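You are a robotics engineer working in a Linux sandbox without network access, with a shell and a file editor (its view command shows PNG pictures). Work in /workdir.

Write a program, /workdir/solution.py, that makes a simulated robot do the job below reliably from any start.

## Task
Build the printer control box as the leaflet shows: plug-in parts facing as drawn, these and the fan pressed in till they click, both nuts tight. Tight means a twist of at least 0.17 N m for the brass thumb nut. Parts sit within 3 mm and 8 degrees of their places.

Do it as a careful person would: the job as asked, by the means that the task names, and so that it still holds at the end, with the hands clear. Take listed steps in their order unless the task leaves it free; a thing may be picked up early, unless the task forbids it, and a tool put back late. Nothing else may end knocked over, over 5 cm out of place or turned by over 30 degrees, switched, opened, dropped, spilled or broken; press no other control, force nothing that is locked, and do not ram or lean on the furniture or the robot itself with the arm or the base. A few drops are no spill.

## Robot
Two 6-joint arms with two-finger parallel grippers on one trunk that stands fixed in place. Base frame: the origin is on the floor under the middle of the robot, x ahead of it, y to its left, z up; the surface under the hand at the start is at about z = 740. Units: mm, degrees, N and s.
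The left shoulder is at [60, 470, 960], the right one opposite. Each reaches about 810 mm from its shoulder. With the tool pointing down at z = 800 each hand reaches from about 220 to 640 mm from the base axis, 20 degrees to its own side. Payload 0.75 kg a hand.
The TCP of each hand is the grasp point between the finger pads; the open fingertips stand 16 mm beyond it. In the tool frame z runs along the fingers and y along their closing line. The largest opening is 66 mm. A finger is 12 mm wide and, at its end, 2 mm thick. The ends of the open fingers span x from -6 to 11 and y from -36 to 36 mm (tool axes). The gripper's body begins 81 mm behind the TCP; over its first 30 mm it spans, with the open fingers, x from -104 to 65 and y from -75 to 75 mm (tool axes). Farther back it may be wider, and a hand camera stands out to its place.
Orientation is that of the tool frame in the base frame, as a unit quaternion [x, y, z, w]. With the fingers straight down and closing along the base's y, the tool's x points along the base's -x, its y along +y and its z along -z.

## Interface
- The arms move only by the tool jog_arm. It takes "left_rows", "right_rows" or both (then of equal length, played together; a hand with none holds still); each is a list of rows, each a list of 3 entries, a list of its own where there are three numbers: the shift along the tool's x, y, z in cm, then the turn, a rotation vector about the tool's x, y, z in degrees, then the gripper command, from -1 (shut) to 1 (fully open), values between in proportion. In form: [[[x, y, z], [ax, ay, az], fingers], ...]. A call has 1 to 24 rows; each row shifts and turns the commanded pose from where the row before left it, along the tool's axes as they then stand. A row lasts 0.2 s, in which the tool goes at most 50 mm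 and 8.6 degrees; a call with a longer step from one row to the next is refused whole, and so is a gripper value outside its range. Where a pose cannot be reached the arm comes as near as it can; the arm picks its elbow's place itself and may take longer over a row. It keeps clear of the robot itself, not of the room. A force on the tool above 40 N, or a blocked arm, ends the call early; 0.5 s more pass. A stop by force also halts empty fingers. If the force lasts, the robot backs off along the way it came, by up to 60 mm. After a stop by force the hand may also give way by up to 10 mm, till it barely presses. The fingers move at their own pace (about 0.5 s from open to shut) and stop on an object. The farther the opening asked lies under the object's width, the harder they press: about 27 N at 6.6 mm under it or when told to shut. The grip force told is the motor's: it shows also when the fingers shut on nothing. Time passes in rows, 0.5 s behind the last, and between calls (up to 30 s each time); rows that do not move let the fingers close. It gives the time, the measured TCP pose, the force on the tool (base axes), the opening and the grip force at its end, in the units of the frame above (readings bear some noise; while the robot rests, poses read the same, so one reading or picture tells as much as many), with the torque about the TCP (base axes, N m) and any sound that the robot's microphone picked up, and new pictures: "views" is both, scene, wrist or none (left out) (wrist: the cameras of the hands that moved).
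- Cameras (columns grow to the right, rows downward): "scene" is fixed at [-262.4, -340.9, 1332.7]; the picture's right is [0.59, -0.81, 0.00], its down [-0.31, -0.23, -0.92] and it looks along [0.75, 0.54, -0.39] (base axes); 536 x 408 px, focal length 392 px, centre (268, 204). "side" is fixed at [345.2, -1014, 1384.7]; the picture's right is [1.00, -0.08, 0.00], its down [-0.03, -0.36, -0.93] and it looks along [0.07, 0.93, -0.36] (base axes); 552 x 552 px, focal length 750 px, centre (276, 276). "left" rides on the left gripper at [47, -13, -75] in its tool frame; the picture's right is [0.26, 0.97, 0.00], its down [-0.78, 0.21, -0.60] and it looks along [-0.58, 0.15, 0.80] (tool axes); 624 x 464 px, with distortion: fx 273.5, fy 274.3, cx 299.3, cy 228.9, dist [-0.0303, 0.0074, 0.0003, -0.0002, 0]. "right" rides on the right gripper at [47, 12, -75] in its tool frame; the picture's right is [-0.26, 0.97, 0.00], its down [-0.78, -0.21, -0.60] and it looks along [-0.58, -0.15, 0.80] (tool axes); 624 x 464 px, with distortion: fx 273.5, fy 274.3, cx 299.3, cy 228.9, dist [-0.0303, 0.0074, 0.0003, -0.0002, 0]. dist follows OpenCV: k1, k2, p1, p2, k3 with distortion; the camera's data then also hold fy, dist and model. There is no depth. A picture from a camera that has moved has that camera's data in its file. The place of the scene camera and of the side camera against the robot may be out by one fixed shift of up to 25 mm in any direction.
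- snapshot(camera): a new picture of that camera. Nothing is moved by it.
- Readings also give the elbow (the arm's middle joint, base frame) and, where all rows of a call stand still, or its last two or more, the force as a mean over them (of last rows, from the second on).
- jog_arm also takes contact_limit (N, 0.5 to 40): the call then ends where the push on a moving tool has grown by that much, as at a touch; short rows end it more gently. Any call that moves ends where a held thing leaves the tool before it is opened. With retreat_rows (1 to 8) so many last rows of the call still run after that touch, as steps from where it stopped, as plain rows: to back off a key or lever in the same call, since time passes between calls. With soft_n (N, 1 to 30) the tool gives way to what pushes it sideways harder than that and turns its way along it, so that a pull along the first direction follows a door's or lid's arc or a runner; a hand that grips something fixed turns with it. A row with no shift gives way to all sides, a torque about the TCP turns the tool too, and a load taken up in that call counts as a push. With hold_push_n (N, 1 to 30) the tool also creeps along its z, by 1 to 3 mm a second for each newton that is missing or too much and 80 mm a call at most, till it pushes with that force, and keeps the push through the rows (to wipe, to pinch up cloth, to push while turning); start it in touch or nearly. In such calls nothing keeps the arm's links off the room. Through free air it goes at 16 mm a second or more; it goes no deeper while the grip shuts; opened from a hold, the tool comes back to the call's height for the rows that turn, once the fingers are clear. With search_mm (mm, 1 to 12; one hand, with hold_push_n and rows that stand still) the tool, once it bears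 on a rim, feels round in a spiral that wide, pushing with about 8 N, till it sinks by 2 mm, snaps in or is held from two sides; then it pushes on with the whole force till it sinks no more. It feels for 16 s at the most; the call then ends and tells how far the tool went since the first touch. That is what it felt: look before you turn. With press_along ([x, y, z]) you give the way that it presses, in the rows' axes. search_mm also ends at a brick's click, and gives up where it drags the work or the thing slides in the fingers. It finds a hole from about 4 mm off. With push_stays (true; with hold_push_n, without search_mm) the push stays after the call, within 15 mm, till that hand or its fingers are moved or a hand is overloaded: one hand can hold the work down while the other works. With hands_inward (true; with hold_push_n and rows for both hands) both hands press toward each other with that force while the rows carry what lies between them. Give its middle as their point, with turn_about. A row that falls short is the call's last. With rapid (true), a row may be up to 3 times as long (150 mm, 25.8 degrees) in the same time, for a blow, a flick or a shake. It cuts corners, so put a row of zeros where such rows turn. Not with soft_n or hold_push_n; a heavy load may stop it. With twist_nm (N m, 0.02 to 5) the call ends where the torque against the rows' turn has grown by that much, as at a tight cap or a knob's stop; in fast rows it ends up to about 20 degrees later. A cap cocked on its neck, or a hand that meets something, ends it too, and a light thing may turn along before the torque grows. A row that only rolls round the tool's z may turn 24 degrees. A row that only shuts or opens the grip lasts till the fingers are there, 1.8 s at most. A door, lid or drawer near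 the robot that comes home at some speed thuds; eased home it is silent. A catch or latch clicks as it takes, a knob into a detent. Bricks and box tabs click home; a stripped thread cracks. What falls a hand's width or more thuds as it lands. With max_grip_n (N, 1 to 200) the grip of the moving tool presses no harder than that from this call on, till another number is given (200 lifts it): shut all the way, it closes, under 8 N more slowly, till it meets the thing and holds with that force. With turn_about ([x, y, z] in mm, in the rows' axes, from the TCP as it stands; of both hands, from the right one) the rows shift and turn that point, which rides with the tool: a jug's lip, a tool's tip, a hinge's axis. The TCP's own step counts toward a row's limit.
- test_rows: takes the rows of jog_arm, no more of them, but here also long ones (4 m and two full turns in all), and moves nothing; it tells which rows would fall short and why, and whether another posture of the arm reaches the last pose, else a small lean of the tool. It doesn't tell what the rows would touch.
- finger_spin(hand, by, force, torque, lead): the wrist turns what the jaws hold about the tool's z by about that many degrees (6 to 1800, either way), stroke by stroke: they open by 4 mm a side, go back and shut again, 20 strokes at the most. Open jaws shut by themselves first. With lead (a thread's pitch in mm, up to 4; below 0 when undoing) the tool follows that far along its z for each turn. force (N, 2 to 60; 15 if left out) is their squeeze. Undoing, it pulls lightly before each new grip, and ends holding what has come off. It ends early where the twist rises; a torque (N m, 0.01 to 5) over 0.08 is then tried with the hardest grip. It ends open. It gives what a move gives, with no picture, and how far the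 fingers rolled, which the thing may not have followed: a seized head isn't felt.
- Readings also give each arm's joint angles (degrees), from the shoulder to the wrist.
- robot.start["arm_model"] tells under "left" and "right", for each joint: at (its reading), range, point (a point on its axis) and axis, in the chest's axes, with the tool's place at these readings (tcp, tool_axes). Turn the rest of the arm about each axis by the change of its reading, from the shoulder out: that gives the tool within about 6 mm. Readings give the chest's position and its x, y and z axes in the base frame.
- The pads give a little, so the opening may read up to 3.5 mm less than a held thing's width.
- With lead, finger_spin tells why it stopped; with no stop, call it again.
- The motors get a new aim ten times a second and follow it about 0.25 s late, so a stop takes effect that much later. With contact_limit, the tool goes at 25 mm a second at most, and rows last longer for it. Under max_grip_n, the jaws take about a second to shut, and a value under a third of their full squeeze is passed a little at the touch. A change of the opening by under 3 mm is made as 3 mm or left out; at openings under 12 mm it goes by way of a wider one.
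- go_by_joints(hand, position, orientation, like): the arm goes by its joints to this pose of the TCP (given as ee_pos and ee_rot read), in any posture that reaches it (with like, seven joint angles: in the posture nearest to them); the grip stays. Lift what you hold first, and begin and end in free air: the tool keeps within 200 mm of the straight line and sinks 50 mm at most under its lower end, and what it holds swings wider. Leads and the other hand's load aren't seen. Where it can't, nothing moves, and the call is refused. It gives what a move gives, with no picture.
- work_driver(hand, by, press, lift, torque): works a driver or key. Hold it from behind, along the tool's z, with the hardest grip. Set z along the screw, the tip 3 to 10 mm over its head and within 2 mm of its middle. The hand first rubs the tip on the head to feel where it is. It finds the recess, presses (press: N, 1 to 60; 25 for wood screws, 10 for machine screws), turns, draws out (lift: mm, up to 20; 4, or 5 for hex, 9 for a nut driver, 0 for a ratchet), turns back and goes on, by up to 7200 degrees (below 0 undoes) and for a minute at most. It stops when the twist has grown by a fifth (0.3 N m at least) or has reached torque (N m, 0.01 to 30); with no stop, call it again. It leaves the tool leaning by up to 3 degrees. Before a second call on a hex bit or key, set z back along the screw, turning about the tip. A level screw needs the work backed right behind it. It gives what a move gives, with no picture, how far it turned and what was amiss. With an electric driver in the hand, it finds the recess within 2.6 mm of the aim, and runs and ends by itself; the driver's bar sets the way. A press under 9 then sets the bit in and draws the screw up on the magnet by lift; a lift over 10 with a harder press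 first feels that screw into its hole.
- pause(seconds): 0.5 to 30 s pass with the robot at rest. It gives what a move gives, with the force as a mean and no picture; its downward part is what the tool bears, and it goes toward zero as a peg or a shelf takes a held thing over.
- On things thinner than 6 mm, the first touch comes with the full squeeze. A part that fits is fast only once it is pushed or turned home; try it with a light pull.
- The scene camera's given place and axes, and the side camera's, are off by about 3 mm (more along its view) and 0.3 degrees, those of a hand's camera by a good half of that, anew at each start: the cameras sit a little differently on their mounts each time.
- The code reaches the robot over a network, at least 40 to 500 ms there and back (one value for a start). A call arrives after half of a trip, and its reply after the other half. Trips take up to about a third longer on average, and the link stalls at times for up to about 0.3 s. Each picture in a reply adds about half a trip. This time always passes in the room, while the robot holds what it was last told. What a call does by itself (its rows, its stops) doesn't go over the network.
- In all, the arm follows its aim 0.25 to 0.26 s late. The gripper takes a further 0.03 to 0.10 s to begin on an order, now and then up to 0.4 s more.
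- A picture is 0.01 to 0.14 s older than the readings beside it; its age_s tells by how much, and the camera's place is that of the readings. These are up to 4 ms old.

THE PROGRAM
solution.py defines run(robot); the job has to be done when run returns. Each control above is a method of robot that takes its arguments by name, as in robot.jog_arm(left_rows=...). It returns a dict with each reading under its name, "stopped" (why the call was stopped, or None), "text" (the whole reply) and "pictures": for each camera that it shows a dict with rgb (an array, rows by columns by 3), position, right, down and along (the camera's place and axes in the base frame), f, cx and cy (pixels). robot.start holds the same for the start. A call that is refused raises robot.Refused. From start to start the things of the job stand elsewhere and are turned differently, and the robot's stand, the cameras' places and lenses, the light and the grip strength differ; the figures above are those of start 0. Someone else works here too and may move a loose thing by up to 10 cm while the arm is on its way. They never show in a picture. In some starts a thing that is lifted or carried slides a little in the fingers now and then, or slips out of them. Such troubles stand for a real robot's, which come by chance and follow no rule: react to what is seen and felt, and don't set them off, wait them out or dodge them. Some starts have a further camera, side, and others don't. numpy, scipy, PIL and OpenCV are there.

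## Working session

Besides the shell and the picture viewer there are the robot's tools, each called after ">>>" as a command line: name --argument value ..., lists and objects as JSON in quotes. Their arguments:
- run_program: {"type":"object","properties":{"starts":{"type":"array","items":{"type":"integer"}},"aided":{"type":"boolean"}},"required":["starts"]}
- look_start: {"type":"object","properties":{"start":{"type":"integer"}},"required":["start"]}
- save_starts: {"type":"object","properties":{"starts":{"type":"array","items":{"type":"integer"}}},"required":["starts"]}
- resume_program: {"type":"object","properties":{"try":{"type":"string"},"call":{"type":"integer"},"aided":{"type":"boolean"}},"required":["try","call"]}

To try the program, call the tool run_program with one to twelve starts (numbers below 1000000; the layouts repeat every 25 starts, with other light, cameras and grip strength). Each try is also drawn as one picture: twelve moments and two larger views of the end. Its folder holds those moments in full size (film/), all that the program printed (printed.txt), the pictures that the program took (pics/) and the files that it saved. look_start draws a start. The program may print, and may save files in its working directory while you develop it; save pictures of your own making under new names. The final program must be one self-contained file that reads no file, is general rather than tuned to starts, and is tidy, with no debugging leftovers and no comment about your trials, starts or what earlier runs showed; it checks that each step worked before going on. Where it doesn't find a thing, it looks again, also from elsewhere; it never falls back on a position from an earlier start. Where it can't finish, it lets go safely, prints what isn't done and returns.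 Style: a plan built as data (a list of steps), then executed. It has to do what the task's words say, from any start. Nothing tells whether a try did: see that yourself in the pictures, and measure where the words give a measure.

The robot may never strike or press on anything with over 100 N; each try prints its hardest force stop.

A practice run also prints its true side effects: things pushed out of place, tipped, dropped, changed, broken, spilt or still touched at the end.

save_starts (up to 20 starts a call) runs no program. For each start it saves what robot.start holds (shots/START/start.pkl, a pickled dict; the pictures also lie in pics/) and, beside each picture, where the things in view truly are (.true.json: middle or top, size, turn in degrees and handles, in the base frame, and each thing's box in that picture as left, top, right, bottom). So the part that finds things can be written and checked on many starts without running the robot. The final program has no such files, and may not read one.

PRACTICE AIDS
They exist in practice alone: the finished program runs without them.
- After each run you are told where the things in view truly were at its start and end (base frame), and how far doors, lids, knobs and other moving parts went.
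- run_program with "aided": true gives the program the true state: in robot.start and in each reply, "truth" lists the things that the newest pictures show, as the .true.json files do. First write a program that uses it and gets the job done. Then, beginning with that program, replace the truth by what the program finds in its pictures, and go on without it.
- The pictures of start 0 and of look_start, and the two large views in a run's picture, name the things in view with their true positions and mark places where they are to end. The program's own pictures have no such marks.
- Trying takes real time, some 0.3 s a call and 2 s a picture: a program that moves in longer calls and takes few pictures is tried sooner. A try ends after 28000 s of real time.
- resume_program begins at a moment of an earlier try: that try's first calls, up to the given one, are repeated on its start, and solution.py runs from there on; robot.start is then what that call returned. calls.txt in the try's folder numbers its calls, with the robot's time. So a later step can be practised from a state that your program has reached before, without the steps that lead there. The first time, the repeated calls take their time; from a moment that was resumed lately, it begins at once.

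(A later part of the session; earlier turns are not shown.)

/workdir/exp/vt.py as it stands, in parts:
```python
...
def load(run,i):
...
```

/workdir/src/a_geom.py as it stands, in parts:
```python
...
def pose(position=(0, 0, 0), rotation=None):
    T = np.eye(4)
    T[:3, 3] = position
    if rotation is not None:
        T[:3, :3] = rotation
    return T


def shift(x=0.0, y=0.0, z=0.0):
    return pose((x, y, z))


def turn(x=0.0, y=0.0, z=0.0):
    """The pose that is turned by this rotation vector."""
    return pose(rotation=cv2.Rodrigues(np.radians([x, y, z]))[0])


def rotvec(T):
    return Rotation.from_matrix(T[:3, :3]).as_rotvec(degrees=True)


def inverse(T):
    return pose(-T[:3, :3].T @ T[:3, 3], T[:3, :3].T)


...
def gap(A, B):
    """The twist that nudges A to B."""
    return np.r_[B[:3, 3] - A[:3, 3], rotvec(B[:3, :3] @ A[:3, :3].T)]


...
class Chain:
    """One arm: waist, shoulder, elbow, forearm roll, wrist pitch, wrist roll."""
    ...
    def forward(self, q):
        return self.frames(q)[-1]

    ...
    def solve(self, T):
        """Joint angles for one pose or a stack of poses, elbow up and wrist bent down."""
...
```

```bash
cd /workdir && cat exp/lib1.py exp/m2.py exp/m3.py exp/m4.py exp/e4.py lst.py mont.py crops.py
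```

```text
import pickle
np.set_printoptions(suppress=True,linewidth=200,precision=2)
LOG=open('log.txt','w')
def log(*a): print(*a,file=LOG,flush=True)
class A1:
    n=0
    def __init__(s,robot,h):
        s.r=robot; s.h=h; s.ch=Chain(np.array([60,470 if h=='left' else -470,960.]),-1 if h=='left' else 1)
        s.last=robot.start; s.cmd=s.q(); s.g=1; s.hist=[]
    def q(s): return np.array(s.last[s.h+'_joint angles'])[[0,1,3,4,5,6]]
    def play(s,Q,tag='',**k):
        rows=[];T=s.ch.forward(s.cmd)
        for q in Q:
            U=s.ch.forward(q); D=inverse(T)@U; T=U
            rows.append([(D[:3,3]/10).tolist(),rotvec(D).tolist(),s.g])
        s.cmd=np.array(Q[-1],float)
        while rows:
            kk=dict(k)
            if len(rows)>24: kk.pop('views',None)
            s.last=s.r.jog_arm(**{s.h+'_rows':rows[:24]},**kk); rows=rows[24:]
            ex=[l for l in s.last['text'].split('\n') if not l.startswith(('left_','right_','time','chest')) and 'joints allow' not in l and 'stops so far' not in l]
            if ex: log('  !!',ex)
            if s.last['stopped']: s.cmd=s.q(); break
        s.hist.append((tag,s.cmd.copy(),{k:v for k,v in s.last.items() if k not in('pictures','text','truth')}))
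        if s.last.get('pictures'):
            pickle.dump(dict(s.last,tag=tag,cmd=s.cmd),open(f'r{A1.n:03d}.pkl','wb')); log('saved',A1.n,tag); A1.n+=1
    def go(s,q,still=0,**k):
        if np.shape(q)==(4,4): q=s.ch.solve(q)
        d=q-s.cmd; n=int(np.ceil(max(1,np.abs(d).sum()/8,np.abs(d[:3]).max()/3)))
        s.play([s.cmd+d*i/n for i in range(1,n+1)]+[q]*(still or (2 if 'views' in k else 0)),**k)
    def grip(s,mm,**k): s.g=mm/33-1; s.play([s.cmd]*2,**k); log('grip',s.last[s.h+'_opening'],s.last[s.h+'_finger_force'])
    def aim(s,c,d,yaw,lean,zmin=812,**k):
        p=s.r.start['pictures'][s.h]; T0=s.ch.forward(np.array(s.r.start[s.h+'_joint angles'])[[0,1,3,4,5,6]])
        C=inverse(T0)@pose(p['position'],np.array([p['right'],p['down'],p['along']]).T)
        az=heading(np.array(c)-s.ch.shoulder)
        for ex in range(0,40,3):
            T=pose(c)@turn(z=az)@turn(y=lean-ex)@turn(z=yaw)@turn(y=180)@pose(-carry(C,unit(np.array([0,-.45,1]))*d))
            T[2,3]=max(T[2,3],zmin)
            if s.ch.solve(T)[2]>30: break
        U=s.ch.forward(s.cmd)
        if norm(U[:2,3]-T[:2,3])>60: U[2,3]=max(U[2,3],860); s.go(U); U=T.copy(); U[2,3]=860; s.go(U)
        s.go(T,views='wrist',**k)
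NOMASK=1
exec(open('/workdir/ld.py').read())
from scipy.optimize import least_squares
obs=[];mounts={}
def mount(d,h):
    p=d['pictures'][h]; u,_,v=np.linalg.svd(np.array([p['right'],p['down'],p['along']]).T)
    return inverse(pose(d[h+'_ee_pos'],Rotation.from_quat(d[h+'_ee_rot']).as_matrix()))@pose(p['position'],u@v)
for s in range(12):
    d=pickle.load(open(f'shots/{s}/start.pkl','rb'))
    for h in('left','right'):
        mounts[s,h]=mount(d,h); obs.append(((s,h),d[h+'_opening']/2,LENS.straighten(d['pictures'][h]['rgb'])))
for i in(0,1,2,3,4,6,7,8,9):
    d=load('004',i); obs+= [((0,d['h']),d[d['h']+'_opening']/2,d['img'])]*2
keys=list(mounts); 
x=np.r_[-1,0,16, 7,0,16, 7,.5,16, -20,4,-40, 17,16,-10, np.zeros(3*len(keys))]; x0=x.copy()
def lines(x,key,g):
    A,B,B2,C,D=x[:15].reshape(5,3); k=keys.index(key); M=inverse(nudge(mounts[key],np.r_[x[15+3*k:18+3*k],0,0,0]))
    P=[];Q=[]
    for s in(-1,1):
        for a,b,t in((A,B,np.linspace(.2,.8,8)),(A,C,np.linspace(.05,.9,16)),(B2,D,np.linspace(.08,.8,16))):
            f=lambda t:((a+(b-a)*t[:,None])+[0,g,0])*[1,s,1]
            P.append(f(t));Q.append(f(t+.01))
    u=LENS.project(carry(M,np.concatenate(P))); t=LENS.project(carry(M,np.concatenate(Q)))-u
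    return u,unit(t[:,::-1]*[1,-1])
for reach in(14,10,6,4,2,2):
    M=[]
    for key,g,img in obs:
        u,n=lines(x,key,g); f=cv2.GaussianBlur(img.astype(np.float32),(0,0),.6)
        if reach>3: f=np.clip(f[:,:,[0,0,0]],65,100)
        tg,w=seek(f,u,n,reach); M.append((tg,n,w))
    def res(x): return np.r_[np.concatenate([np.sum((tg-lines(x,key,g)[0])*n,1)*w for (key,g,_),(tg,n,w) in zip(obs,M)]),x[15:]/1.5,(x-x0)[[11,14]]*10,(x[6]-x[3])*10,(x[8]-x[5])*10,(x-x0)[:15]*.05]
    x=least_squares(res,x,loss='soft_l1',f_scale=.5+reach/8,max_nfev=8).x
print(x[:15].reshape(5,3)); r=res(x)[:80*len(obs)].reshape(-1,80); print(np.median(np.abs(r),1))
for h in('left','right'):
    G=np.array([mounts[s,h][:3,3] for s in range(12)]); E=np.array([x[15+3*keys.index((s,h)):][:3] for s in range(12)])
    print(h,'given',G.mean(0),G.std(0),'fit',(G+E).mean(0),(G+E).std(0),'diff',E.mean(0),E.std(0)); print(E.T)
exec(open('/workdir/ld.py').read())
def foot(c,x,y,h,b):
    return c,np.r_[box(c,x,y,(b,h))[1],box(c,x-2*b,y-2*b,(0,0))[1][::2]]
def driver(fx=8,fy=18,fh=9,b=1,px=15.2,py=20.4,pt=1.6,sx=14,s0=-4.5,s1=9.5,top=21,ty=-7.5,tx=-3,tr=2,th=2):
    return [foot('black',fx,fy,fh,b),box('purple',px,py,(fh,fh+pt)),box('blue',sx,(s0,s1),(fh+pt,top))]
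def fuse(c,fx=3.6,fy=15,fh=7.5,bx=5,top=19):
    return [box(c,fx,fy,(0,fh)),box(c,bx,19,(fh,top))]+[box('grey',fx+.1,sorted((s*1.9,s*7)),(.5,fh)) for s in(-1,1)]
def red(fx=3.6,fy=15,fh=7.5,bx=5,top=19): return fuse('red',fx,fy,fh,bx,top)
def blue(fx=3.6,fy=15,fh=7.5,bx=5,top=19): return fuse('blue',fx,fy,fh,bx,top)
def green(fx=19,fy=8,fh=8,bx=21,by=12): return [box('green',fx,fy,(0,fh)),box('green',bx,by,(fh,21))]
def orange(fx=10,fy=8,fh=8,bx=12,by=12): return [box('orange',fx,fy,(0,fh)),box('orange',bx,by,(fh,21))]
def nut(r=12,nr=6.5,nh=4,hr=3.3): return [prism('brass',0,0,(0,nh),nr),prism('brass',0,0,(nh,14),r),prism('black',0,0,(14,14.05),hr)]
def fan(hr=7,dr=1.8,dp=16,h=20): return [box('black',40,40,(0,h)),prism('grey',0,0,(h,h+.1),hr,16)]+[prism('grey',a*dp,b*dp,(h,h+.1),dr,8) for a in(-1,1) for b in(-1,1)]
def gain(img):
    f=img[:150].reshape(-1,3).astype(float)+1; rg=f[:,0]/f[:,1]; bg=f[:,2]/f[:,1]
    w=f[(rg>1.05)&(rg<1.6)&(bg>.5)&(bg<.92)]; return w
def mkview(run,i):
    d=load(run,i); w=gain(d['img']); g=np.array([160,125,90])/np.percentile(w,65,axis=0)
    return d,View(LENS,d['img']*g,d['C'],MASK[run]>0)
def search(v,sh,c,rests):
    mid=(sh.corners.min(0)+sh.corners.max(0))/2; H=[]
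    for R in rests:
        for yaw in range(0,360,20):
            T=pose(c)@turn(z=yaw)@R@pose(-mid); f=v.fit(sh,T,spread(4,3),(8,5)); H.append(f)
    H.sort(key=lambda f:-(f.colours-.35)*f.area)
    return max((v.fit(sh,f.T,spread(4,15),(5,4,3,3,2,2)) for f in H[:8]),key=lambda f:f.merit)
if __name__=='__main__':
  ims=[];ALL=[]
  X,Y,I=[turn(y=90),turn(y=-90)],[turn(x=90),turn(x=-90)],[np.eye(4)]
  for build,rests,L in((driver,X,[('005_start6',range(7,23)),('005_start1',range(7,23,2))]),(red,X[:1],[('005_start6',range(23,27))]),(blue,X[:1],[('005_start6',range(27,31))]),
    (green,Y[:1]+I,[('006_start6',range(6,11)),('006_start1',range(8,9))]),(orange,X[:1]+Y[:1],[('006_start6',range(11,16)),('006_start1',range(11,16))]),(nut,I+X[:1],[('006_start6',range(21,31))]),(fan,I,[('006_start1',range(16,21)),('006_start6',range(16,21))])):
    sh=Shape(build(),.8); obs=[];E=[]
    for run,ids in L:
        for i in ids:
            d,v=mkview(run,i); c=min((t['centre'] for t in d['truth'] if t['name']==d['tag']),key=lambda c:norm(v.pixels(c)-[300,105]))
            f=search(v,sh,c,rests); obs.append([d['img'],inverse(d['C'])@f.T,MASK[run]]); E.append((f.edges,f.colours))
    print(build.__name__,np.array(E).T)
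    par,sh=bundle(build,dict(zip(build.__code__.co_varnames,build.__defaults__)),obs,.6,(2,2,2,1.5,1.5),damp=20)
    for o in obs[::2]:
        u=LENS.project(carry(o[1],[0,0,10])); ims.append(cv2.getRectSubPix(draw(o[0],sh,o[1],2,o[2]),(180,180),tuple(np.round(u*2)+.5)))
  show(ims,8)
exec(open('/workdir/ld.py').read())
def camera_for(s,h):
    d=pickle.load(open(f'/workdir/shots/{s}/start.pkl','rb')); p=d['pictures'][h]
    c=Camera(p,pose(d[h+'_ee_pos'],Rotation.from_quat(d[h+'_ee_rot']).as_matrix())); img=LENS.straighten(p['rgb'])
    v=View(LENS,img,c.told_pose(p),c.hidden(66)); P=v.on_level(np.dstack(np.meshgrid(np.arange(624),np.arange(464))),740)
    c.balance(img,(P[...,0]>250)&(P[...,0]<330)&(P[...,1]>-400)&(P[...,1]<600)&~v.hidden)
    c.calibrate([(img,d[h+'_opening'])]); return c
CH={'left':Chain(np.array([60,470,960.]),-1),'right':Chain(np.array([60,-470,960.]),1)}
if __name__=='__main__':
    for s,h,run,L in((6,'left','005_start6',[('main board','main board',-9.4,range(7)),('case','control case',-29,range(37,44))]),(1,'left','005_start1',[('case','control case',-29,range(33,40))]),(6,'right','006_start6',[('hood','case hood',-21,range(6))]),(0,'left','003',[('main board','main board',-9.4,range(12,19))])):
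        c=camera_for(s,h); print(s,h,c.mount[:3,3]-c.told_mount[:3,3],c.gain)
        for k,name,dz,ids in L:
            for i in ids:
                d=load(run,i); T=d['C']@inverse(c.told_mount); v=View(LENS,d['img']*c.gain,T@c.mount,c.hidden(d[h+'_opening']))
                try: T0=truthT(d,name,dz)
                except IndexError: continue
                f=v.fit(SHAPES[k],T0,spread(8,4),(20,14,8,5,3,2,2)); U=T0@inverse(f.T)@T
                print(i,f'{f.edges:.2f} {f.colours:.2f}',d['q'].round(0),'tool',gap(T,U).round(1),'dq',(CH[h].solve(U)-CH[h].solve(T)).round(1))
    c=camera_for(0,'left'); ims=[]
    for i in(0,2,3,5):
        d=load('004',i); m=c.hidden(d['left_opening']); im=d['img'].copy(); im[m]=im[m]//2+(100,0,0); ims.append(im[100:])
    show(ims,2)
def run(robot):
    L=A1(robot,'left'); R=A1(robot,'right')
    A=pickle.load(open('/workdir/truth0.pkl','rb'))
    key=robot.start['truth'][0]['centre']
    T=[v for v in A.values() if any(t['centre']==key for t in v)][0]
    L.go(shift(300,400,950)@turn(y=180))
    for t in T:
        n=t['name']
        if n in('case hood',): V=[(-90,0,170),(-45,-10,190),(0,-22,190),(45,-10,190),(90,0,170),(150,-15,190)]
        elif n=='hood board' or t['centre'][1]>50: continue
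        else: V=[(-150,-10,125),(-70,0,125),(0,-20,125),(70,0,125),(150,-10,125)]
        for yaw,lean,d in V: R.aim(t['centre'],d,yaw,lean,zmin=830 if n=='case hood' else 812,tag=n)
    R.go(shift(z=80)@R.ch.forward(R.cmd)); R.go(shift(300,-300,950)@turn(y=180))
    L.g=-1
    q0=L.ch.solve(shift(330,100,860)@turn(y=180))
    L.go(q0,still=3)
    for j in range(6):
        st=[.25,.8,.5,.4,.4,.4][j]
        for k in(2,3,4,4,3,2,1,0,-1,-2,-3,-4,-4,-3,-2,-1,0):
            q=q0.copy(); q[j]+=k*st; L.play([q]*3,tag=f'j{j}')
    pickle.dump(L.hist,open('hist.pkl','wb'))
    for z in (800,780,770,760,750,740,730,720,700,680,660):
        L.go(shift(330,100,z)@turn(y=180),still=3,tag='push',views='wrist')
        if L.last['stopped']: break
    L.go(q0)
    pickle.dump(L.hist,open('hist.pkl','wb'))
import json,glob,sys,pickle
for s in sys.argv[1:]:
    T={}
    for f in sorted(glob.glob(f'shots/{s}/pics/*.true.json')):
        for t in json.load(open(f))['things']:
            T[(t['name'],tuple(t['centre']))]=t
    d=pickle.load(open(f'shots/{s}/start.pkl','rb'))
    print('== start',s,list(d['pictures']),d['left_ee_pos'],d['right_ee_pos'],d['chest position'], [ (c,p['f'],p['rgb'].shape) for c,p in d['pictures'].items()])
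    for k,t in sorted(T.items()): print('  ',t['name'],t['centre'],t['size'],t['yaw'],t['tilt'],t['foot_top_z'], {a:b for a,b in t.items() if a not in('name','centre','size','yaw','tilt','foot_top_z','box')})
import sys,cv2,pickle,glob,numpy as np
# mont.py run cols scale rot180(0/1) ids...   -> v/a.png
a=sys.argv; run=glob.glob(f'runs/{a[1]}*')[0]; cols=int(a[2]); s=float(a[3]); rot=int(a[4])
ims=[]
for i in a[5:]:
    d=pickle.load(open(f'{run}/r{int(i):03d}.pkl','rb'))
    p=[v for k,v in d['pictures'].items() if k in('left','right')][0]
    im=p['rgb'][:,:,::-1].copy()
    if rot: im=cv2.rotate(im,cv2.ROTATE_180)
    im=cv2.resize(im,None,fx=s,fy=s,interpolation=cv2.INTER_CUBIC if s>1 else cv2.INTER_AREA)
    cv2.putText(im,i,(5,20),0,.7,(0,0,255),2); ims.append(im)
while len(ims)%cols: ims.append(ims[0]*0)
cv2.imwrite('v/a.png',np.vstack([np.hstack(ims[i:i+cols]) for i in range(0,len(ims),cols)]))
import sys,cv2,pickle,glob,numpy as np
a=sys.argv; cols=int(a[1]); W=int(a[2]); s=float(a[3]); ims=[]
for spec in a[4:]:
    run,ids=spec.split(':'); run=glob.glob(f'runs/{run}*')[0]
    L=[]
    for x in ids.split(','):
        x=x.split('-'); L+=list(range(int(x[0]),int(x[-1])+1))
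    for i in L:
        d=pickle.load(open(f'{run}/r{i:03d}.pkl','rb'))
        p=[v for k,v in d['pictures'].items() if k in('left','right')][0]
        best=(1e9,300,105)
        for t in d['truth']:
            if t['name']==d['tag']:
                v=np.array(t['centre'])-p['position']; z=v@p['along']; u,w=p['cx']+p['f']*(v@p['right'])/z,p['cy']+p['f']*(v@p['down'])/z
                best=min(best,(np.hypot(u-300,w-105),u,w))
        im=cv2.getRectSubPix(p['rgb'][:,:,::-1].copy(),(W,W),(int(best[1])+.5,int(best[2])+.5))
        im=cv2.resize(cv2.rotate(im,cv2.ROTATE_180),None,fx=s,fy=s,interpolation=cv2.INTER_CUBIC)
        cv2.putText(im,str(i),(5,20),0,.6,(0,0,255),2); ims.append(im)
while len(ims)%cols: ims.append(ims[0]*0)
cv2.imwrite('v/a.png',np.vstack([np.hstack(ims[i:i+cols]) for i in range(0,len(ims),cols)]))
```

View /workdir/start0/pics/000_left.png

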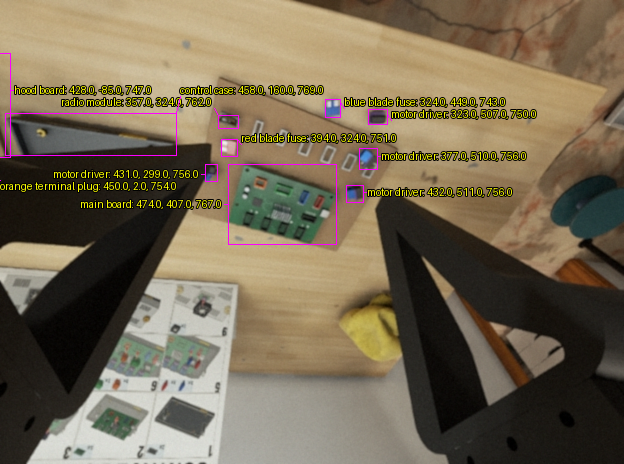

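View /workdir/start0/pics/000_scene.png

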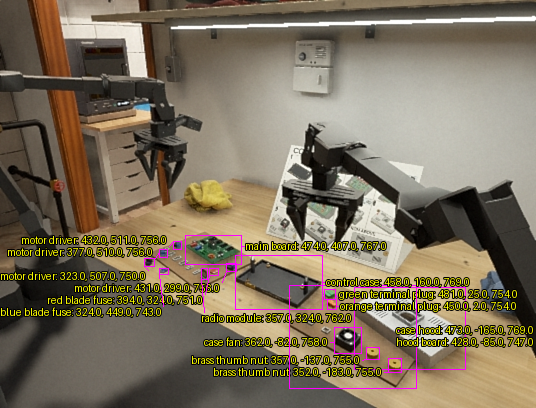

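```bash
cd /workdir && python3 - <<'E'
import pickle,numpy as np
np.set_printoptions(suppress=True,linewidth=200,precision=2)
d=pickle.load(open('runs/005_start6/r007.pkl','rb'))
p=d['pictures']['left']; print({k:v for k,v in p.items() if k!='rgb'}); print({k:v for k,v in d.items() if k not in('pictures','truth','text')}); print(d['text'][-600:])
A=pickle.load(open('truth0.pkl','rb'))
for s in range(12):
    print(s,[(t['name'][:9],t['centre'],t['yaw'],t['size'][:2]) for t in A[s] if t['name'] in('control case','module board','hood board')])
print(set(t['name'] for s in A for t in A[s]))
E
```

```text
{'position': array([553.2, 268.2, 893.7]), 'right': array([ 1.  , -0.01,  0.01]), 'down': array([-0.01, -0.8 ,  0.6 ]), 'along': array([ 0. , -0.6, -0.8]), 'f': 273.5, 'cx': 299.3, 'cy': 228.9, 'fy': 274.3, 'dist': array([-0.03,  0.01,  0.  , -0.  ,  0.  ]), 'model': 'radial', 'age_s': 0.046}
{'stopped': None, 'time': 31.1, 'left_ee_pos': [553.5, 218.5, 818.5], 'left_ee_rot': [0.794, 0.608, 0.001, 0.004], 'left_wrist_force': [2.5, -1.5, 2.4], 'left_mean force': [2.77, -0.94, 2.97], 'left_ft_torque': [0.09, 0.13, -0.06], 'left_opening': 66.0, 'left_finger_force': 0.2, 'left_joint angles': [26.9, 49.4, 0.0, 58.4, 0.1, 71.8, -78.3], 'left_elbow': [298.0, 349.1, 1110.0], 'right_ee_pos': [297.4, -300.1, 999.3], 'right_ee_rot': [0.002, 1.0, 0.003, -0.004], 'right_wrist_force': [1.4, 2.2, -0.5], 'right_mean force': [2.18, 1.52, -0.25], 'right_ft_torque': [-0.04, 0.04, -0.02], 'right_opening': 66.0, 'right_finger_force': 0.1, 'right_joint angles': [35.2, -11.2, 0.0, 114.0, 0.6, 77.4, 35.2], 'right_elbow': [60.0, -469.9, 1266.0], "left joints allow a turn about the tool's z of": [90.0, -250.0], 'chest position': [-0.1, -0.1, 960.0], 'chest axes': [[1.0, 0.0, 0.0], [0.0, 1.0, 0.0],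 [0.0, 0.0, 1.0]], 'tag': 'motor driver', 'cmd': {'left': (array([550.69, 219.26, 812.  ]), array([[ 0.26,  0.97,  0.  ],
       [ 0.97, -0.26,  0.  ],
       [ 0.  ,  0.  , -1.  ]])), 'right': (array([ 300., -300., 1000.]), array([[-1.,  0.,  0.],
       [ 0.,  1.,  0.],
       [ 0.,  0., -1.]]))}}
ce: 0.2
left_joint angles: [26.9, 49.4, 0.0, 58.4, 0.1, 71.8, -78.3]
left_elbow: [298.0, 349.1, 1110.0]
right_ee_pos: [297.4, -300.1, 999.3]
right_ee_rot: [0.002, 1.0, 0.003, -0.004]
right_wrist_force: [1.4, 2.2, -0.5]
right_mean force: [2.18, 1.52, -0.25]
right_ft_torque: [-0.04, 0.04, -0.02]
right_opening: 66.0
right_finger_force: 0.1
right_joint angles: [35.2, -11.2, 0.0, 114.0, 0.6, 77.4, 35.2]
right_elbow: [60.0, -469.9, 1266.0]
left joints allow a turn about the tool's z of: [90.0, -250.0]
chest position: [-0.1, -0.1, 960.0]
chest axes: [[1.0, 0.0, 0.0], [0.0, 1.0, 0.0], [0.0, 0.0, 1.0]]
0 [('hood boar', [428.0, -85.0, 747.0], -95.0, [250.0, 200.0]), ('control c', [458.0, 160.0, 769.0], -90.0, [190.0, 115.0])]
1 [('module bo', [478.0, 315.0, 748.0], -90.0, [250.0, 200.0]), ('control c', [508.0, 60.0, 769.0], -90.0, [190.0, 115.0]), ('hood boar', [491.0, -193.0, 747.0], -89.0, [250.0, 200.0])]
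2 [('module bo', [512.0, 330.0, 748.0], -87.0, [250.0, 200.0]), ('control c', [558.0, 60.0, 769.0], -90.0, [190.0, 115.0])]
3 [('hood boar', [528.0, -195.0, 747.0], -90.0, [250.0, 200.0]), ('module bo', [528.0, 315.0, 748.0], -90.0, [250.0, 200.0])]
4 [('hood boar', [439.0, -151.0, 747.0], -98.0, [250.0, 200.0]), ('control c', [458.0, 110.0, 769.0], -90.0, [190.0, 115.0])]
5 [('module bo', [528.0, 315.0, 748.0], -90.0, [250.0, 200.0]), ('control c', [558.0, 60.0, 769.0], -90.0, [190.0, 115.0])]
6 [('module bo', [537.0, 375.0, 748.0], -87.0, [250.0, 200.0]), ('control c', [558.0, 110.0, 769.0], -90.0, [190.0, 115.0])]
7 [('module bo', [483.0, 307.0, 748.0], -92.0, [250.0, 200.0]), ('hood boar', [499.0, -191.0, 747.0], -87.0, [250.0, 200.0])]
8 [('module bo', [499.0, 326.0, 748.0], -95.0, [250.0, 200.0]), ('control c', [508.0, 60.0, 769.0], -90.0, [190.0, 115.0])]
9 [('module bo', [478.0, 365.0, 748.0], -90.0, [250.0, 200.0]), ('hood boar', [478.0, -145.0, 747.0], -90.0, [250.0, 200.0])]
10 [('module bo', [442.0, 299.0, 748.0], -89.0, [250.0, 200.0]), ('control c', [458.0, 60.0, 769.0], -90.0, [190.0, 115.0])]
11 [('module bo', [530.0, 318.0, 748.0], -89.0, [250.0, 200.0]), ('hood boar', [519.0, -193.0, 747.0], -80.0, [250.0, 200.0])]
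{'case hood', 'module board', 'blue blade fuse', 'main board', 'orange terminal plug', 'case fan', 'control case', 'green terminal plug', 'hood board', 'radio module', 'red blade fuse', 'motor driver', 'brass thumb nut'}
```

```bash
cd /workdir && cat > exp/e5.py <<'E'
import pickle
np.set_printoptions(suppress=True,linewidth=200,precision=2)
LOG=open('log.txt','w')
def log(*a): print(*a,file=LOG,flush=True)
class A2:
    def __init__(s,robot,h):
        s.r=robot; s.h=h; s.ch=Chain(np.array([60,470 if h=='left' else -470,960.]),-1 if h=='left' else 1)
        s.take(robot.start); s.cmd=s.q.copy(); s.g=1
        s.slack=np.array([[-.2,-2,-.4,0,-.45,-.4],[.1,.4,.8,.5,.3,.2]])
    def take(s,r):
        s.last=r; s.T=pose(r[s.h+'_ee_pos'],Rotation.from_quat(r[s.h+'_ee_rot']).as_matrix()); s.q=s.ch.solve(s.T)
    def play(s,Q,**k):
        rows=[];T=s.ch.forward(s.cmd)
        for q in Q:
            U=s.ch.forward(q); D=inverse(T)@U; T=U
            rows.append([(D[:3,3]/10).tolist(),rotvec(D).tolist(),s.g])
        s.cmd=np.array(Q[-1],float)
        while rows:
            s.take(s.r.jog_arm(**{s.h+'_rows':rows[:24]},**k)); rows=rows[24:]
    def go(s,T,still=0,minrows=1,learn=1):
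        q=s.ch.solve(T); d=q-s.q; up=(d>0).astype(int); mv=np.abs(d)>.04; J=np.arange(6)
        c=np.where(mv,q+s.slack[up,J],s.cmd); e=c-s.cmd
        n=int(np.ceil(max(minrows,np.abs(e).sum()/8,np.abs(e[:3]).max()/3)))
        s.play([s.cmd+e*i/n for i in range(1,n+1)]+[c]*still)
        s.slack[up[mv],J[mv]]+=learn*((s.cmd-s.q)[mv]-s.slack[up[mv],J[mv]])
        log(f"t{s.last['time']:.1f} want",d,'err',s.q-q,'lead',s.cmd-s.q,'xyz',gap(T,s.T)[:3])
def run(robot):
    L=A2(robot,'left'); D=turn(y=180)
    R=A2(robot,'right'); R.go(shift(300,-400,950)@D)
    L.go(shift(400,150,900)@D); L.go(shift(400,150,850)@D)
    def creep():
        for t in(.5,.5,1,2,4,8,16,30):
            L.take(robot.pause(seconds=t)); log('pause',t,L.cmd-L.q,L.T[:3,3])
    creep(); L.go(shift(380,170,880)@D); creep()
    rng=np.random.default_rng(0)
    for k in range(12):
        p=np.array([400,150,850])+rng.uniform(-3,3,3)*(1,1,0)
        log('--',k)
        if k%3==0: L.go(shift(350,250,900)@D); L.go(pose(p+(0,0,25))@D); L.go(pose(p+(1,1,5))@D)
        for i in range(3): L.go(pose(p-(0,0,(k%3)*3+i))@D,minrows=1+2*(k//6))
    for P in(shift(350,250,900)@D,shift(400,150,870)@D):
        L.take(robot.go_by_joints(hand='left',position=P[:3,3].tolist(),orientation=Rotation.from_matrix(P[:3,:3]).as_quat().tolist()))
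        L.cmd=L.ch.solve(P); log('gbj',L.last['time'],L.cmd-L.q,L.T[:3,3],L.last['text'][:200])
        L.play([L.cmd]*3); log(L.cmd-L.q); L.go(shift(-20,20,30)@P); L.go(P)
E
cat src/a_geom.py exp/e5.py > solution.py
```

```text
(no output)
```

>>> run_program --starts '[1,2]' --aided true

```text
start 1: the program ran to its end; ended at 215 s after 77 calls; force stops 0; side effects: none; picture: runs/007_start1/film.png
truly, at the start (base frame, mm): main board middle [548.0, 258.0, 766.0], turned -95.0 degrees; case hood middle [528.0, -155.0, 769.0], turned -85.0 degrees; motor driver middle [507.0, 378.0, 756.0], turned -113.0 degrees; motor driver middle [369.0, 386.0, 751.0], turned -178.0 degrees; motor driver middle [385.0, 327.0, 756.0], turned -135.0 degrees; motor driver middle [364.0, 218.0, 750.0], turned -163.0 degrees; red blade fuse middle [462.0, 246.0, 751.0], turned -147.0 degrees; green terminal plug middle [423.0, -99.0, 758.0], turned -89.0 degrees; orange terminal plug middle [480.0, -283.0, 754.0], turned 79.0 degrees; radio module middle [417.0, 213.0, 762.0], turned -90.0 degrees; case fan middle [425.0, -197.0, 758.0], turned -89.0 degrees; brass thumb nut middle [425.0, -252.0, 755.0], turned -89.0 degrees; brass thumb nut middle [527.0, -280.0, 755.0], turned 3.0 degrees; module board middle [478.0, 315.0, 748.0], turned -90.0 degrees; control case middle [508.0, 60.0, 769.0], turned -90.0 degrees; hood board middle [491.0, -193.0, 747.0], turned -89.0 degrees
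truly, at the end (base frame, mm): main board middle [548.0, 258.0, 766.0], turned -95.0 degrees; case hood middle [528.0, -155.0, 769.0], turned -85.0 degrees; motor driver middle [507.0, 378.0, 756.0], turned -113.0 degrees; motor driver middle [369.0, 386.0, 751.0], turned -178.0 degrees; motor driver middle [385.0, 327.0, 756.0], turned -135.0 degrees; motor driver middle [364.0, 218.0, 750.0], turned -163.0 degrees; red blade fuse middle [462.0, 246.0, 751.0], turned -147.0 degrees; green terminal plug middle [423.0, -99.0, 758.0], turned -89.0 degrees; orange terminal plug middle [480.0, -283.0, 754.0], turned 79.0 degrees; radio module middle [417.0, 213.0, 762.0], turned -90.0 degrees; case fan middle [425.0, -197.0, 758.0], turned -89.0 degrees; brass thumb nut middle [425.0, -252.0, 755.0], turned -89.0 degrees; brass thumb nut middle [527.0, -280.0, 755.0], turned 3.0 degrees; control case middle [508.0, 60.0, 769.0], turned -90.0 degrees; module board middle [478.0, 315.0, 748.0], turned -90.0 degrees; hood board middle [491.0, -193.0, 747.0], turned -89.0 degrees

start 2: the program ran to its end; ended at 218 s after 77 calls; force stops 0; side effects: none; picture: runs/007_start2/film.png
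truly, at the start (base frame, mm): main board middle [575.0, 394.0, 766.0], turned -140.0 degrees; case hood middle [588.0, -201.0, 769.0], turned -97.0 degrees; motor driver middle [527.0, 232.0, 756.0], turned 4.0 degrees; motor driver middle [578.0, 235.0, 756.0], turned -123.0 degrees; motor driver middle [437.0, 184.0, 748.0], turned -115.0 degrees; motor driver middle [428.0, 301.0, 756.0], turned 115.0 degrees; red blade fuse middle [584.0, 200.0, 747.0], turned -73.0 degrees; blue blade fuse middle [420.0, 227.0, 751.0], turned -143.0 degrees; green terminal plug middle [421.0, -249.0, 746.0], turned 79.0 degrees; orange terminal plug middle [471.0, -73.0, 754.0], turned -177.0 degrees; radio module middle [456.0, 225.0, 762.0], turned -87.0 degrees; case fan middle [487.0, -191.0, 758.0], turned -97.0 degrees; brass thumb nut middle [480.0, -246.0, 755.0], turned -97.0 degrees; brass thumb nut middle [474.0, -291.0, 755.0], turned -97.0 degrees; module board middle [512.0, 330.0, 748.0], turned -87.0 degrees; control case middle [558.0, 60.0, 769.0], turned -90.0 degrees
truly, at the end (base frame, mm): main board middle [575.0, 394.0, 766.0], turned -140.0 degrees; case hood middle [588.0, -201.0, 769.0], turned -97.0 degrees; motor driver middle [527.0, 232.0, 756.0], turned 4.0 degrees; motor driver middle [578.0, 235.0, 756.0], turned -123.0 degrees; motor driver middle [437.0, 184.0, 748.0], turned -115.0 degrees; motor driver middle [428.0, 301.0, 756.0], turned 115.0 degrees; red blade fuse middle [584.0, 200.0, 747.0], turned -73.0 degrees; blue blade fuse middle [420.0, 227.0, 751.0], turned -143.0 degrees; green terminal plug middle [421.0, -249.0, 746.0], turned 79.0 degrees; orange terminal plug middle [471.0, -73.0, 754.0], turned -177.0 degrees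; radio module middle [456.0, 225.0, 762.0], turned -87.0 degrees; case fan middle [487.0, -191.0, 758.0], turned -97.0 degrees; brass thumb nut middle [480.0, -246.0, 755.0], turned -97.0 degrees; brass thumb nut middle [474.0, -291.0, 755.0], turned -97.0 degrees; control case middle [558.0, 60.0, 769.0], turned -90.0 degrees; module board middle [512.0, 330.0, 748.0], turned -87.0 degrees
```

```bash
cd /workdir && sed 's/  */ /g; s/\[ /[/g' runs/007_start1/log.txt | cut -c1-175 | head -62; tail -22 runs/007_start1/log.txt | sed 's/  */ /g; s/\[ /[/g'| cut -c1-175
```

```text
t7.2 want [-45.09 -39.43 69.53 -0.08 -30.67 -44.99] err [-0.15 -1.12 0.62 0.75 -0.41 -0.66] lead [-0.05 -0.88 0.18 -0.75 -0.04 0.26] xyz [-2.2 1.2 1.9]
t9.4 want [3.31 21. -5.59 0.06 -16.05 3.42] err [0.11 -0.07 -0.27 0.26 0.43 0.26] lead [-0.01 0.47 -0.13 0.24 -0.88 -0.06] xyz [-1.2 -1.3 1.9]
t10.6 want [-0.11 4.02 3.99 -0.26 -8.1 -0.26] err [0.08 -0.21 0.51 -0.17 -0.78 0.05] lead [-0.28 0.68 0.29 0.17 -0.1 -0.45] xyz [0. -0.2 -0.6]
pause 0.5 [-0.25 0.64 0.16 0.17 0.09 -0.41] [400. 150.2 848.4]
pause 0.5 [-0.24 0.67 0.03 0.17 0.18 -0.4 ] [399.8 150.5 848.1]
pause 1 [-0.26 0.61 0.08 0.17 0.03 -0.43] [399.4 150.6 847.8]
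pause 2 [-0.25 0.51 0.05 0.27 0.08 -0.58] [399.5 151. 846.9]
pause 4 [-0.17 0.5 -0.15 0.18 0.2 -0.46] [399.2 151.8 845.9]
pause 8 [-0.22 0.28 -0.03 0.28 0.06 -0.55] [399. 151.9 844.7]
pause 16 [-0.17 0.12 -0.06 0.29 0.1 -0.51] [399. 152.5 843.2]
pause 30 [-0.13 0.05 -0.21 0.2 0.22 -0.31] [398.6 152.9 842. ]
t78.8 want [-0.04 -7.82 5.13 0.2 2.37 -0.03] err [-0.12 -0.31 -0.21 -0.07 0.12 -0.2 ] lead [-0.16 -1.69 0.5 0.32 0.18 -0.09] xyz [1.7 0. 3.4]
pause 0.5 [-0.17 -1.49 0.35 0.32 0.14 -0.09] [381.1 170.5 884.2]
pause 0.5 [-0.13 -1.49 0.35 0.23 0.05 -0.02] [380.9 170.7 884.2]
pause 1 [-0.12 -1.42 0.27 0.23 0.07 -0. ] [380.7 171. 884.3]
pause 2 [-0.16 -1.42 0.29 0.32 -0.03 -0.09] [380.5 171.1 884.4]
pause 4 [-0.1 -1.25 0.09 0.23 0.07 -0.11] [380.2 171.6 884.8]
pause 8 [-0.08 -1.07 0.08 0.23 -0.09 -0.09] [380. 172. 886.1]
pause 16 [-0.05 -0.83 0.1 0.22 -0.19 -0.05] [380.2 172.1 888. ]
pause 30 [-0.02 -0.59 0.19 0.12 -0.28 0.02] [380.5 171.7 890.3]
-- 0
t147.3 want [-5.71 -12.72 17.04 -0.12 -3.6 -5.66] err [0.08 -0.4 -0.14 0.16 0.15 -0.23] lead [-0.24 -1.28 0.64 0.01 -0.25 -0.22] xyz [0. -1.2 3.2]
t149.7 want [6.06 20.1 -25.26 -0.16 5.55 6.36] err [-0.42 -0.09 0.59 0.24 0.07 -0.4 ] lead [0.4 0.77 -0.72 -0.23 0.11 0.35] xyz [-0.72 4.28 -2.1 ]
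t150.7 want [0.25 1.76 0.75 -0.24 -3.08 0.23] err [0.24 0.06 0.04 -0.2 0.38 0.44] lead [0.17 0.71 0.6 -0.04 -0.63 -0.09] xyz [-2.12 0.18 -0.7 ]
t151.5 want [-0.06 0.37 0.27 0.2 -1.12 -0.27] err [-0.04 0.16 -0.16 -0.01 0.16 -0.03] lead [-0.2 0.54 0.76 0.32 -0.78 -0.18] xyz [0.28 0.18 -0.6 ]
t152.3 want [0.04 -0.07 0.22 0.01 -0.3 0.03] err [-0.2 0.11 0.11 0.28 -0.29 -0.34] lead [-0.03 -1.39 0.66 0.04 -0.49 0.12] xyz [0.68 0.48 -1.4 ]
t153.1 want [0.2 -0.02 -0.05 -0.28 0.14 0.34] err [0.03 0.07 -0.21 -0.09 0.22 0.08] lead [0.14 -1.44 -0.51 0.06 -0.11 -0.17] xyz [0.28 -0.22 0.4 ]
-- 1
t153.9 want [-0.01 -0.82 1.74 0.09 -1.01 -0.05] err [0.01 0.42 -0.06 0.08 0.05 0.09] lead [0.14 -1.81 0.71 0.24 -0.54 -0.27] xyz [-0.7 0.22 -3.1 ]
t154.7 want [-0.01 -0.32 0.11 -0.08 -0.2 -0.09] err [0.03 -0.12 0.44 0.1 -0.39 -0.25] lead [0.12 -1.69 0.28 -0.04 -0.15 -0.02] xyz [-1.1 0.32 -1. ]
t155.5 want [-0.03 0.22 -0.38 -0.1 0.24 0.25] err [0.01 -0.02 -0.09 0.01 -0.05 -0.22] lead [0.14 0.56 -0.42 -0.04 -0.06 0.06] xyz [0.5 -0.58 0.6 ]
-- 2
t156.4 want [-0.26 0.61 -0.72 -0.01 0.28 -0.03] err [-0.08 -0.06 0.22 0. -0.16 -0.08] lead [-0.12 0.63 -0.64 -0.04 0.1 0.16] xyz [-0.04 0.92 -0.5 ]
t157.2 want [0.08 0.16 -0.17 -0. 0.01 0.08] err [-0.06 0.1 -0.13 0. 0.03 0.06] lead [0.19 0.53 -0.51 -0.04 0.06 -0. ] xyz [0.66 0.02 -0.2 ]
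t158.1 want [0.06 -0. 0.18 -0. -0.18 -0.06] err [0.09 0.03 -0.12 -0.09 0.01 0.25] lead [0.1 0.5 0.4 0.05 -0.16 -0.27] xyz [0.16 -0.78 0.3 ]
-- 3
t160.4 want [-5.99 -22.23 22.82 0.09 -0.51 -6.15] err [0.21 -0.41 -0.35 0.1 0.12 0.28] lead [-0.33 -1.28 0.75 0.15 -0.27 -0.55] xyz [0.7 -2.6 4.2]
t162.8 want [5.48 19.94 -24.76 -0.1 5.47 5.41] err [-0.2 -0.38 0.41 0.09 -0.11 -0.35] lead [0.3 0.91 -0.93 -0.13 0.21 0.35] xyz [-0.11 1.9 1.1 ]
t163.8 want [0.03 2.06 0.92 -0.09 -2.9 0.18] err [0.05 0.05 0.58 0.07 -0.06 -0.1 ] lead [0.23 0.86 0.17 -0.2 -0.21 0.45] xyz [-2.81 1.8 -3.1 ]
t164.7 want [0.13 0.38 -0.26 -0.07 -0.69 0.27] err [0.02 0.4 -0.64 -0.01 0.4 -0.09] lead [0.28 0.46 -0.29 -0.19 -0.61 0.54] xyz [1.09 -1.2 -0.3 ]
t165.5 want [-0.02 -0.31 0.7 0.01 -0.55 0.09] err [0.28 0.25 -0.59 -0.35 0.01 0.33] lead [0.03 -1.53 0.76 0.15 -0.62 0.21] xyz [1.39 -2.9 0.7 ]
t166.3 want [-0.28 -0.16 0.65 0.35 -0.15 -0.33] err [-0.11 0.18 0.24 -0.1 -0.19 -0.18] lead [-0.22 -1.71 0.52 0.25 -0.43 -0.37] xyz [-0.01 1.7 -2.6 ]
-- 4
t167.2 want [0.57 0.4 -1.05 0.1 0.41 0.64] err [0.02 -0.34 0.58 0.18 -0.24 -0.29] lead [0.26 0.8 -0.87 0.07 0.45 0.51] xyz [-1.94 0.8 0.1 ]
t168.0 want [-0.02 0.43 -0.53 -0.18 0.09 0.29] err [0.15 0.2 -0.4 -0.28 0.6 0.52] lead [0.13 0.6 -0.47 0.09 -0.15 -0.01] xyz [-0.34 -0.2 0.2 ]
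t168.8 want [-0.15 -0.11 0.45 0.28 -0.74 -0.52] err [0.06 0.1 -0.03 -0.36 -0.24 -0.12] lead [-0.27 -1.81 0.55 0.43 -0.19 -0.25] xyz [1.06 -0.1 -0.7 ]
-- 5
t169.6 want [-0.16 -1.09 2. 0.36 -0.74 0.02] err [0.09 -0.16 0.16 -0.28 -0.08 -0.01] lead [-0.36 -1.65 0.39 0.7 -0.11 -0.26] xyz [-0.15 0.32 0.6 ]
t170.4 want [-0.09 0.26 -0.1 0.28 -0.06 0.01] err [-0.21 -0.2 0.22 0.65 -0.09 -0.07] lead [-0.15 0.8 -0.69 0.05 -0.02 -0.2 ] xyz [-0.65 0.22 0.6 ]
t171.2 want [0.21 0.29 -0.17 -0.65 -0.06 0.07] err [0.09 0.07 -0.15 0.09 0.16 -0.07] lead [0.17 0.72 -0.54 0. -0.18 0.06] xyz [-0.55 -0.88 0.1 ]
-- 6
t173.6 want [-6.14 -21.86 22.13 -0.09 -0.35 -5.98] err [-0.02 -0.18 -0.38 0.16 0.17 -0.21] lead [-0.13 -1.47 0.77 -0.15 -0.36 -0.04] xyz [1.3 -1.4 2.9]
t176.0 want [6.24 19.51 -24.38 -0.16 5.26 6.44] err [-0.03 -0.21 0.28 0.1 -0.31 -0.41] lead [0.19 0.94 -0.82 -0.25 0.16 0.47] xyz [-0.2 0.06 0.4 ]
t177.0 want [-0.15 1.9 1.06 -0.1 -2.71 0.24] err [-0.01 0.35 0.14 -0.29 0.07 0.47] lead [-0.12 0.58 0.64 0.04 -0.43 -0. ] xyz [-0.6 1.86 -3.5 ]
t178.2 want [0.18 0.09 0.17 0.29 -0.82 -0.3 ] err [-0.08 0.19 -0.07 -0.01 0.21 0.04] lead [0.28 0.4 0.71 0.06 -0.63 -0.08] xyz [0. 0.96 -1.2 ]
t179.4 want [0.08 -0.1 0.13 0.01 -0.35 -0.04] err [0.11 0.09 0.11 0. -0.21 0.11] lead [0.17 -1.56 0.59 0.05 -0.42 -0.14] xyz [-0.7 -0.54 -1.3 ]
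t180.6 want [-0.11 -0. -0.06 -0. 0.06 -0.11] err [-0.01 0.03 -0.68 0. 0.65 -0.12] lead [-0.11 -1.59 -0.14 0.05 -0.49 0.05] xyz [1.3 -1.14 2.9 ]
-- 7
t181.8 want [-0.04 -0.24 1.27 -0. -1.03 0.08] err [-0.09 0.08 -0.15 -0.1 0.14 -0.27] lead [0.01 -1.65 0.74 0.15 -0.57 0.27] xyz [0.85 0.58 0. ]
t183.0 want [0.09 0.01 0.2 0.1 -0.29 0.27] err [-0.03 -0.05 0.03 -0.1 0.1 -0.1 ] lead [0.2 -1.6 0.71 0.16 -0.67 0.37] xyz [0.05 0.68 0.3 ]
t184.2 want [0.03 0.15 0.03 0.1 -0.25 0.1 ] err [-0.01 -0.18 0.18 0.01 -0.33 0.1 ] lead [0.18 0.57 0.51 0.15 -0.34 0.27] xyz [0.35 -0.22 0.6 ]
-- 8
t203.0 want [0.08 -0.01 0.37 0.01 -0.52 0.31] err [-0.12 0.25 -0.41 -0.01 0.32 -0.11] lead [0.28 0.25 0.76 -0.12 -0.77 0.43] xyz [1.27 0.15 -0.2 ]
t204.2 want [0.12 -0.16 0.46 0.01 -0.46 0.11] err [-0. 0.14 0.21 -0.37 -0.52 0.18] lead [0.29 -1.68 0.55 0.24 -0.25 0.26] xyz [0.97 0.65 -2.1 ]
gbj 205.5 [-0.11 -1.98 0.2 0.04 0.31 0.09] [349.7 249.5 888.3] time: 205.5
left_ee_pos: [349.7, 249.5, 888.3]
left_ee_rot: [0.002, 1.0, 0.008, -0.01]
left_wrist_force: [6.0, -5.3, -2.0]
left_ft_torque: [-0.08, -0.16, 0.01]
left_opening: 66.0
left_finger_force: 0.
[-0.03 -1.91 0.03 -0.03 0.32 0.21]
t208.1 want [-0.69 -9.31 3.32 -0.03 4.44 -0.44] err [0.14 0.21 0.44 -0. -0.08 -0.09] lead [-0.15 -1.88 0.11 0. 0.24 0.01] xyz [-2.4 0.8 -3.3]
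t209.5 want [0.52 7.2 -3.73 0. -4.04 0.75] err [-0.02 0.42 0.14 0.05 0.26 -0.39] lead [0.3 0.07 -0.71 -0.05 -0.51 0.65] xyz [-1.8 1.3 -3.3]
gbj 210.8 [0.25 0.06 -1.33 -0.06 0.54 0.39] [397.1 155.2 864.2] time: 210.8
left_ee_pos: [397.1, 155.2, 864.2]
left_ee_rot: [0.001, 1.0, 0.004, -0.005]
left_wrist_force: [-7.0, 6.5, -0.7]
left_ft_torque: [-0.14, -0.11, -0.03]
left_opening: 66.0
left_finger_force: 
[0.2 -0.21 -0.91 -0.06 0.39 0.34]
t213.4 want [0.09 -7.5 4.87 -0.06 1.9 0.23] err [0.19 0.65 -0.11 -0.02 0.1 0.54] lead [0.11 -2.54 0.21 -0.1 0.14 0.1 ] xyz [-1.3 -0.7 -4.5]
t214.8 want [-0.08 6.63 -5.68 0.02 -1.61 -0.43] err [0.04 0.19 0.07 -0.09 -0.18 0.2 ] lead [-0.19 -0.12 -0.78 -0.03 -0.33 -0.19] xyz [-0.1 0. -1.9]
```

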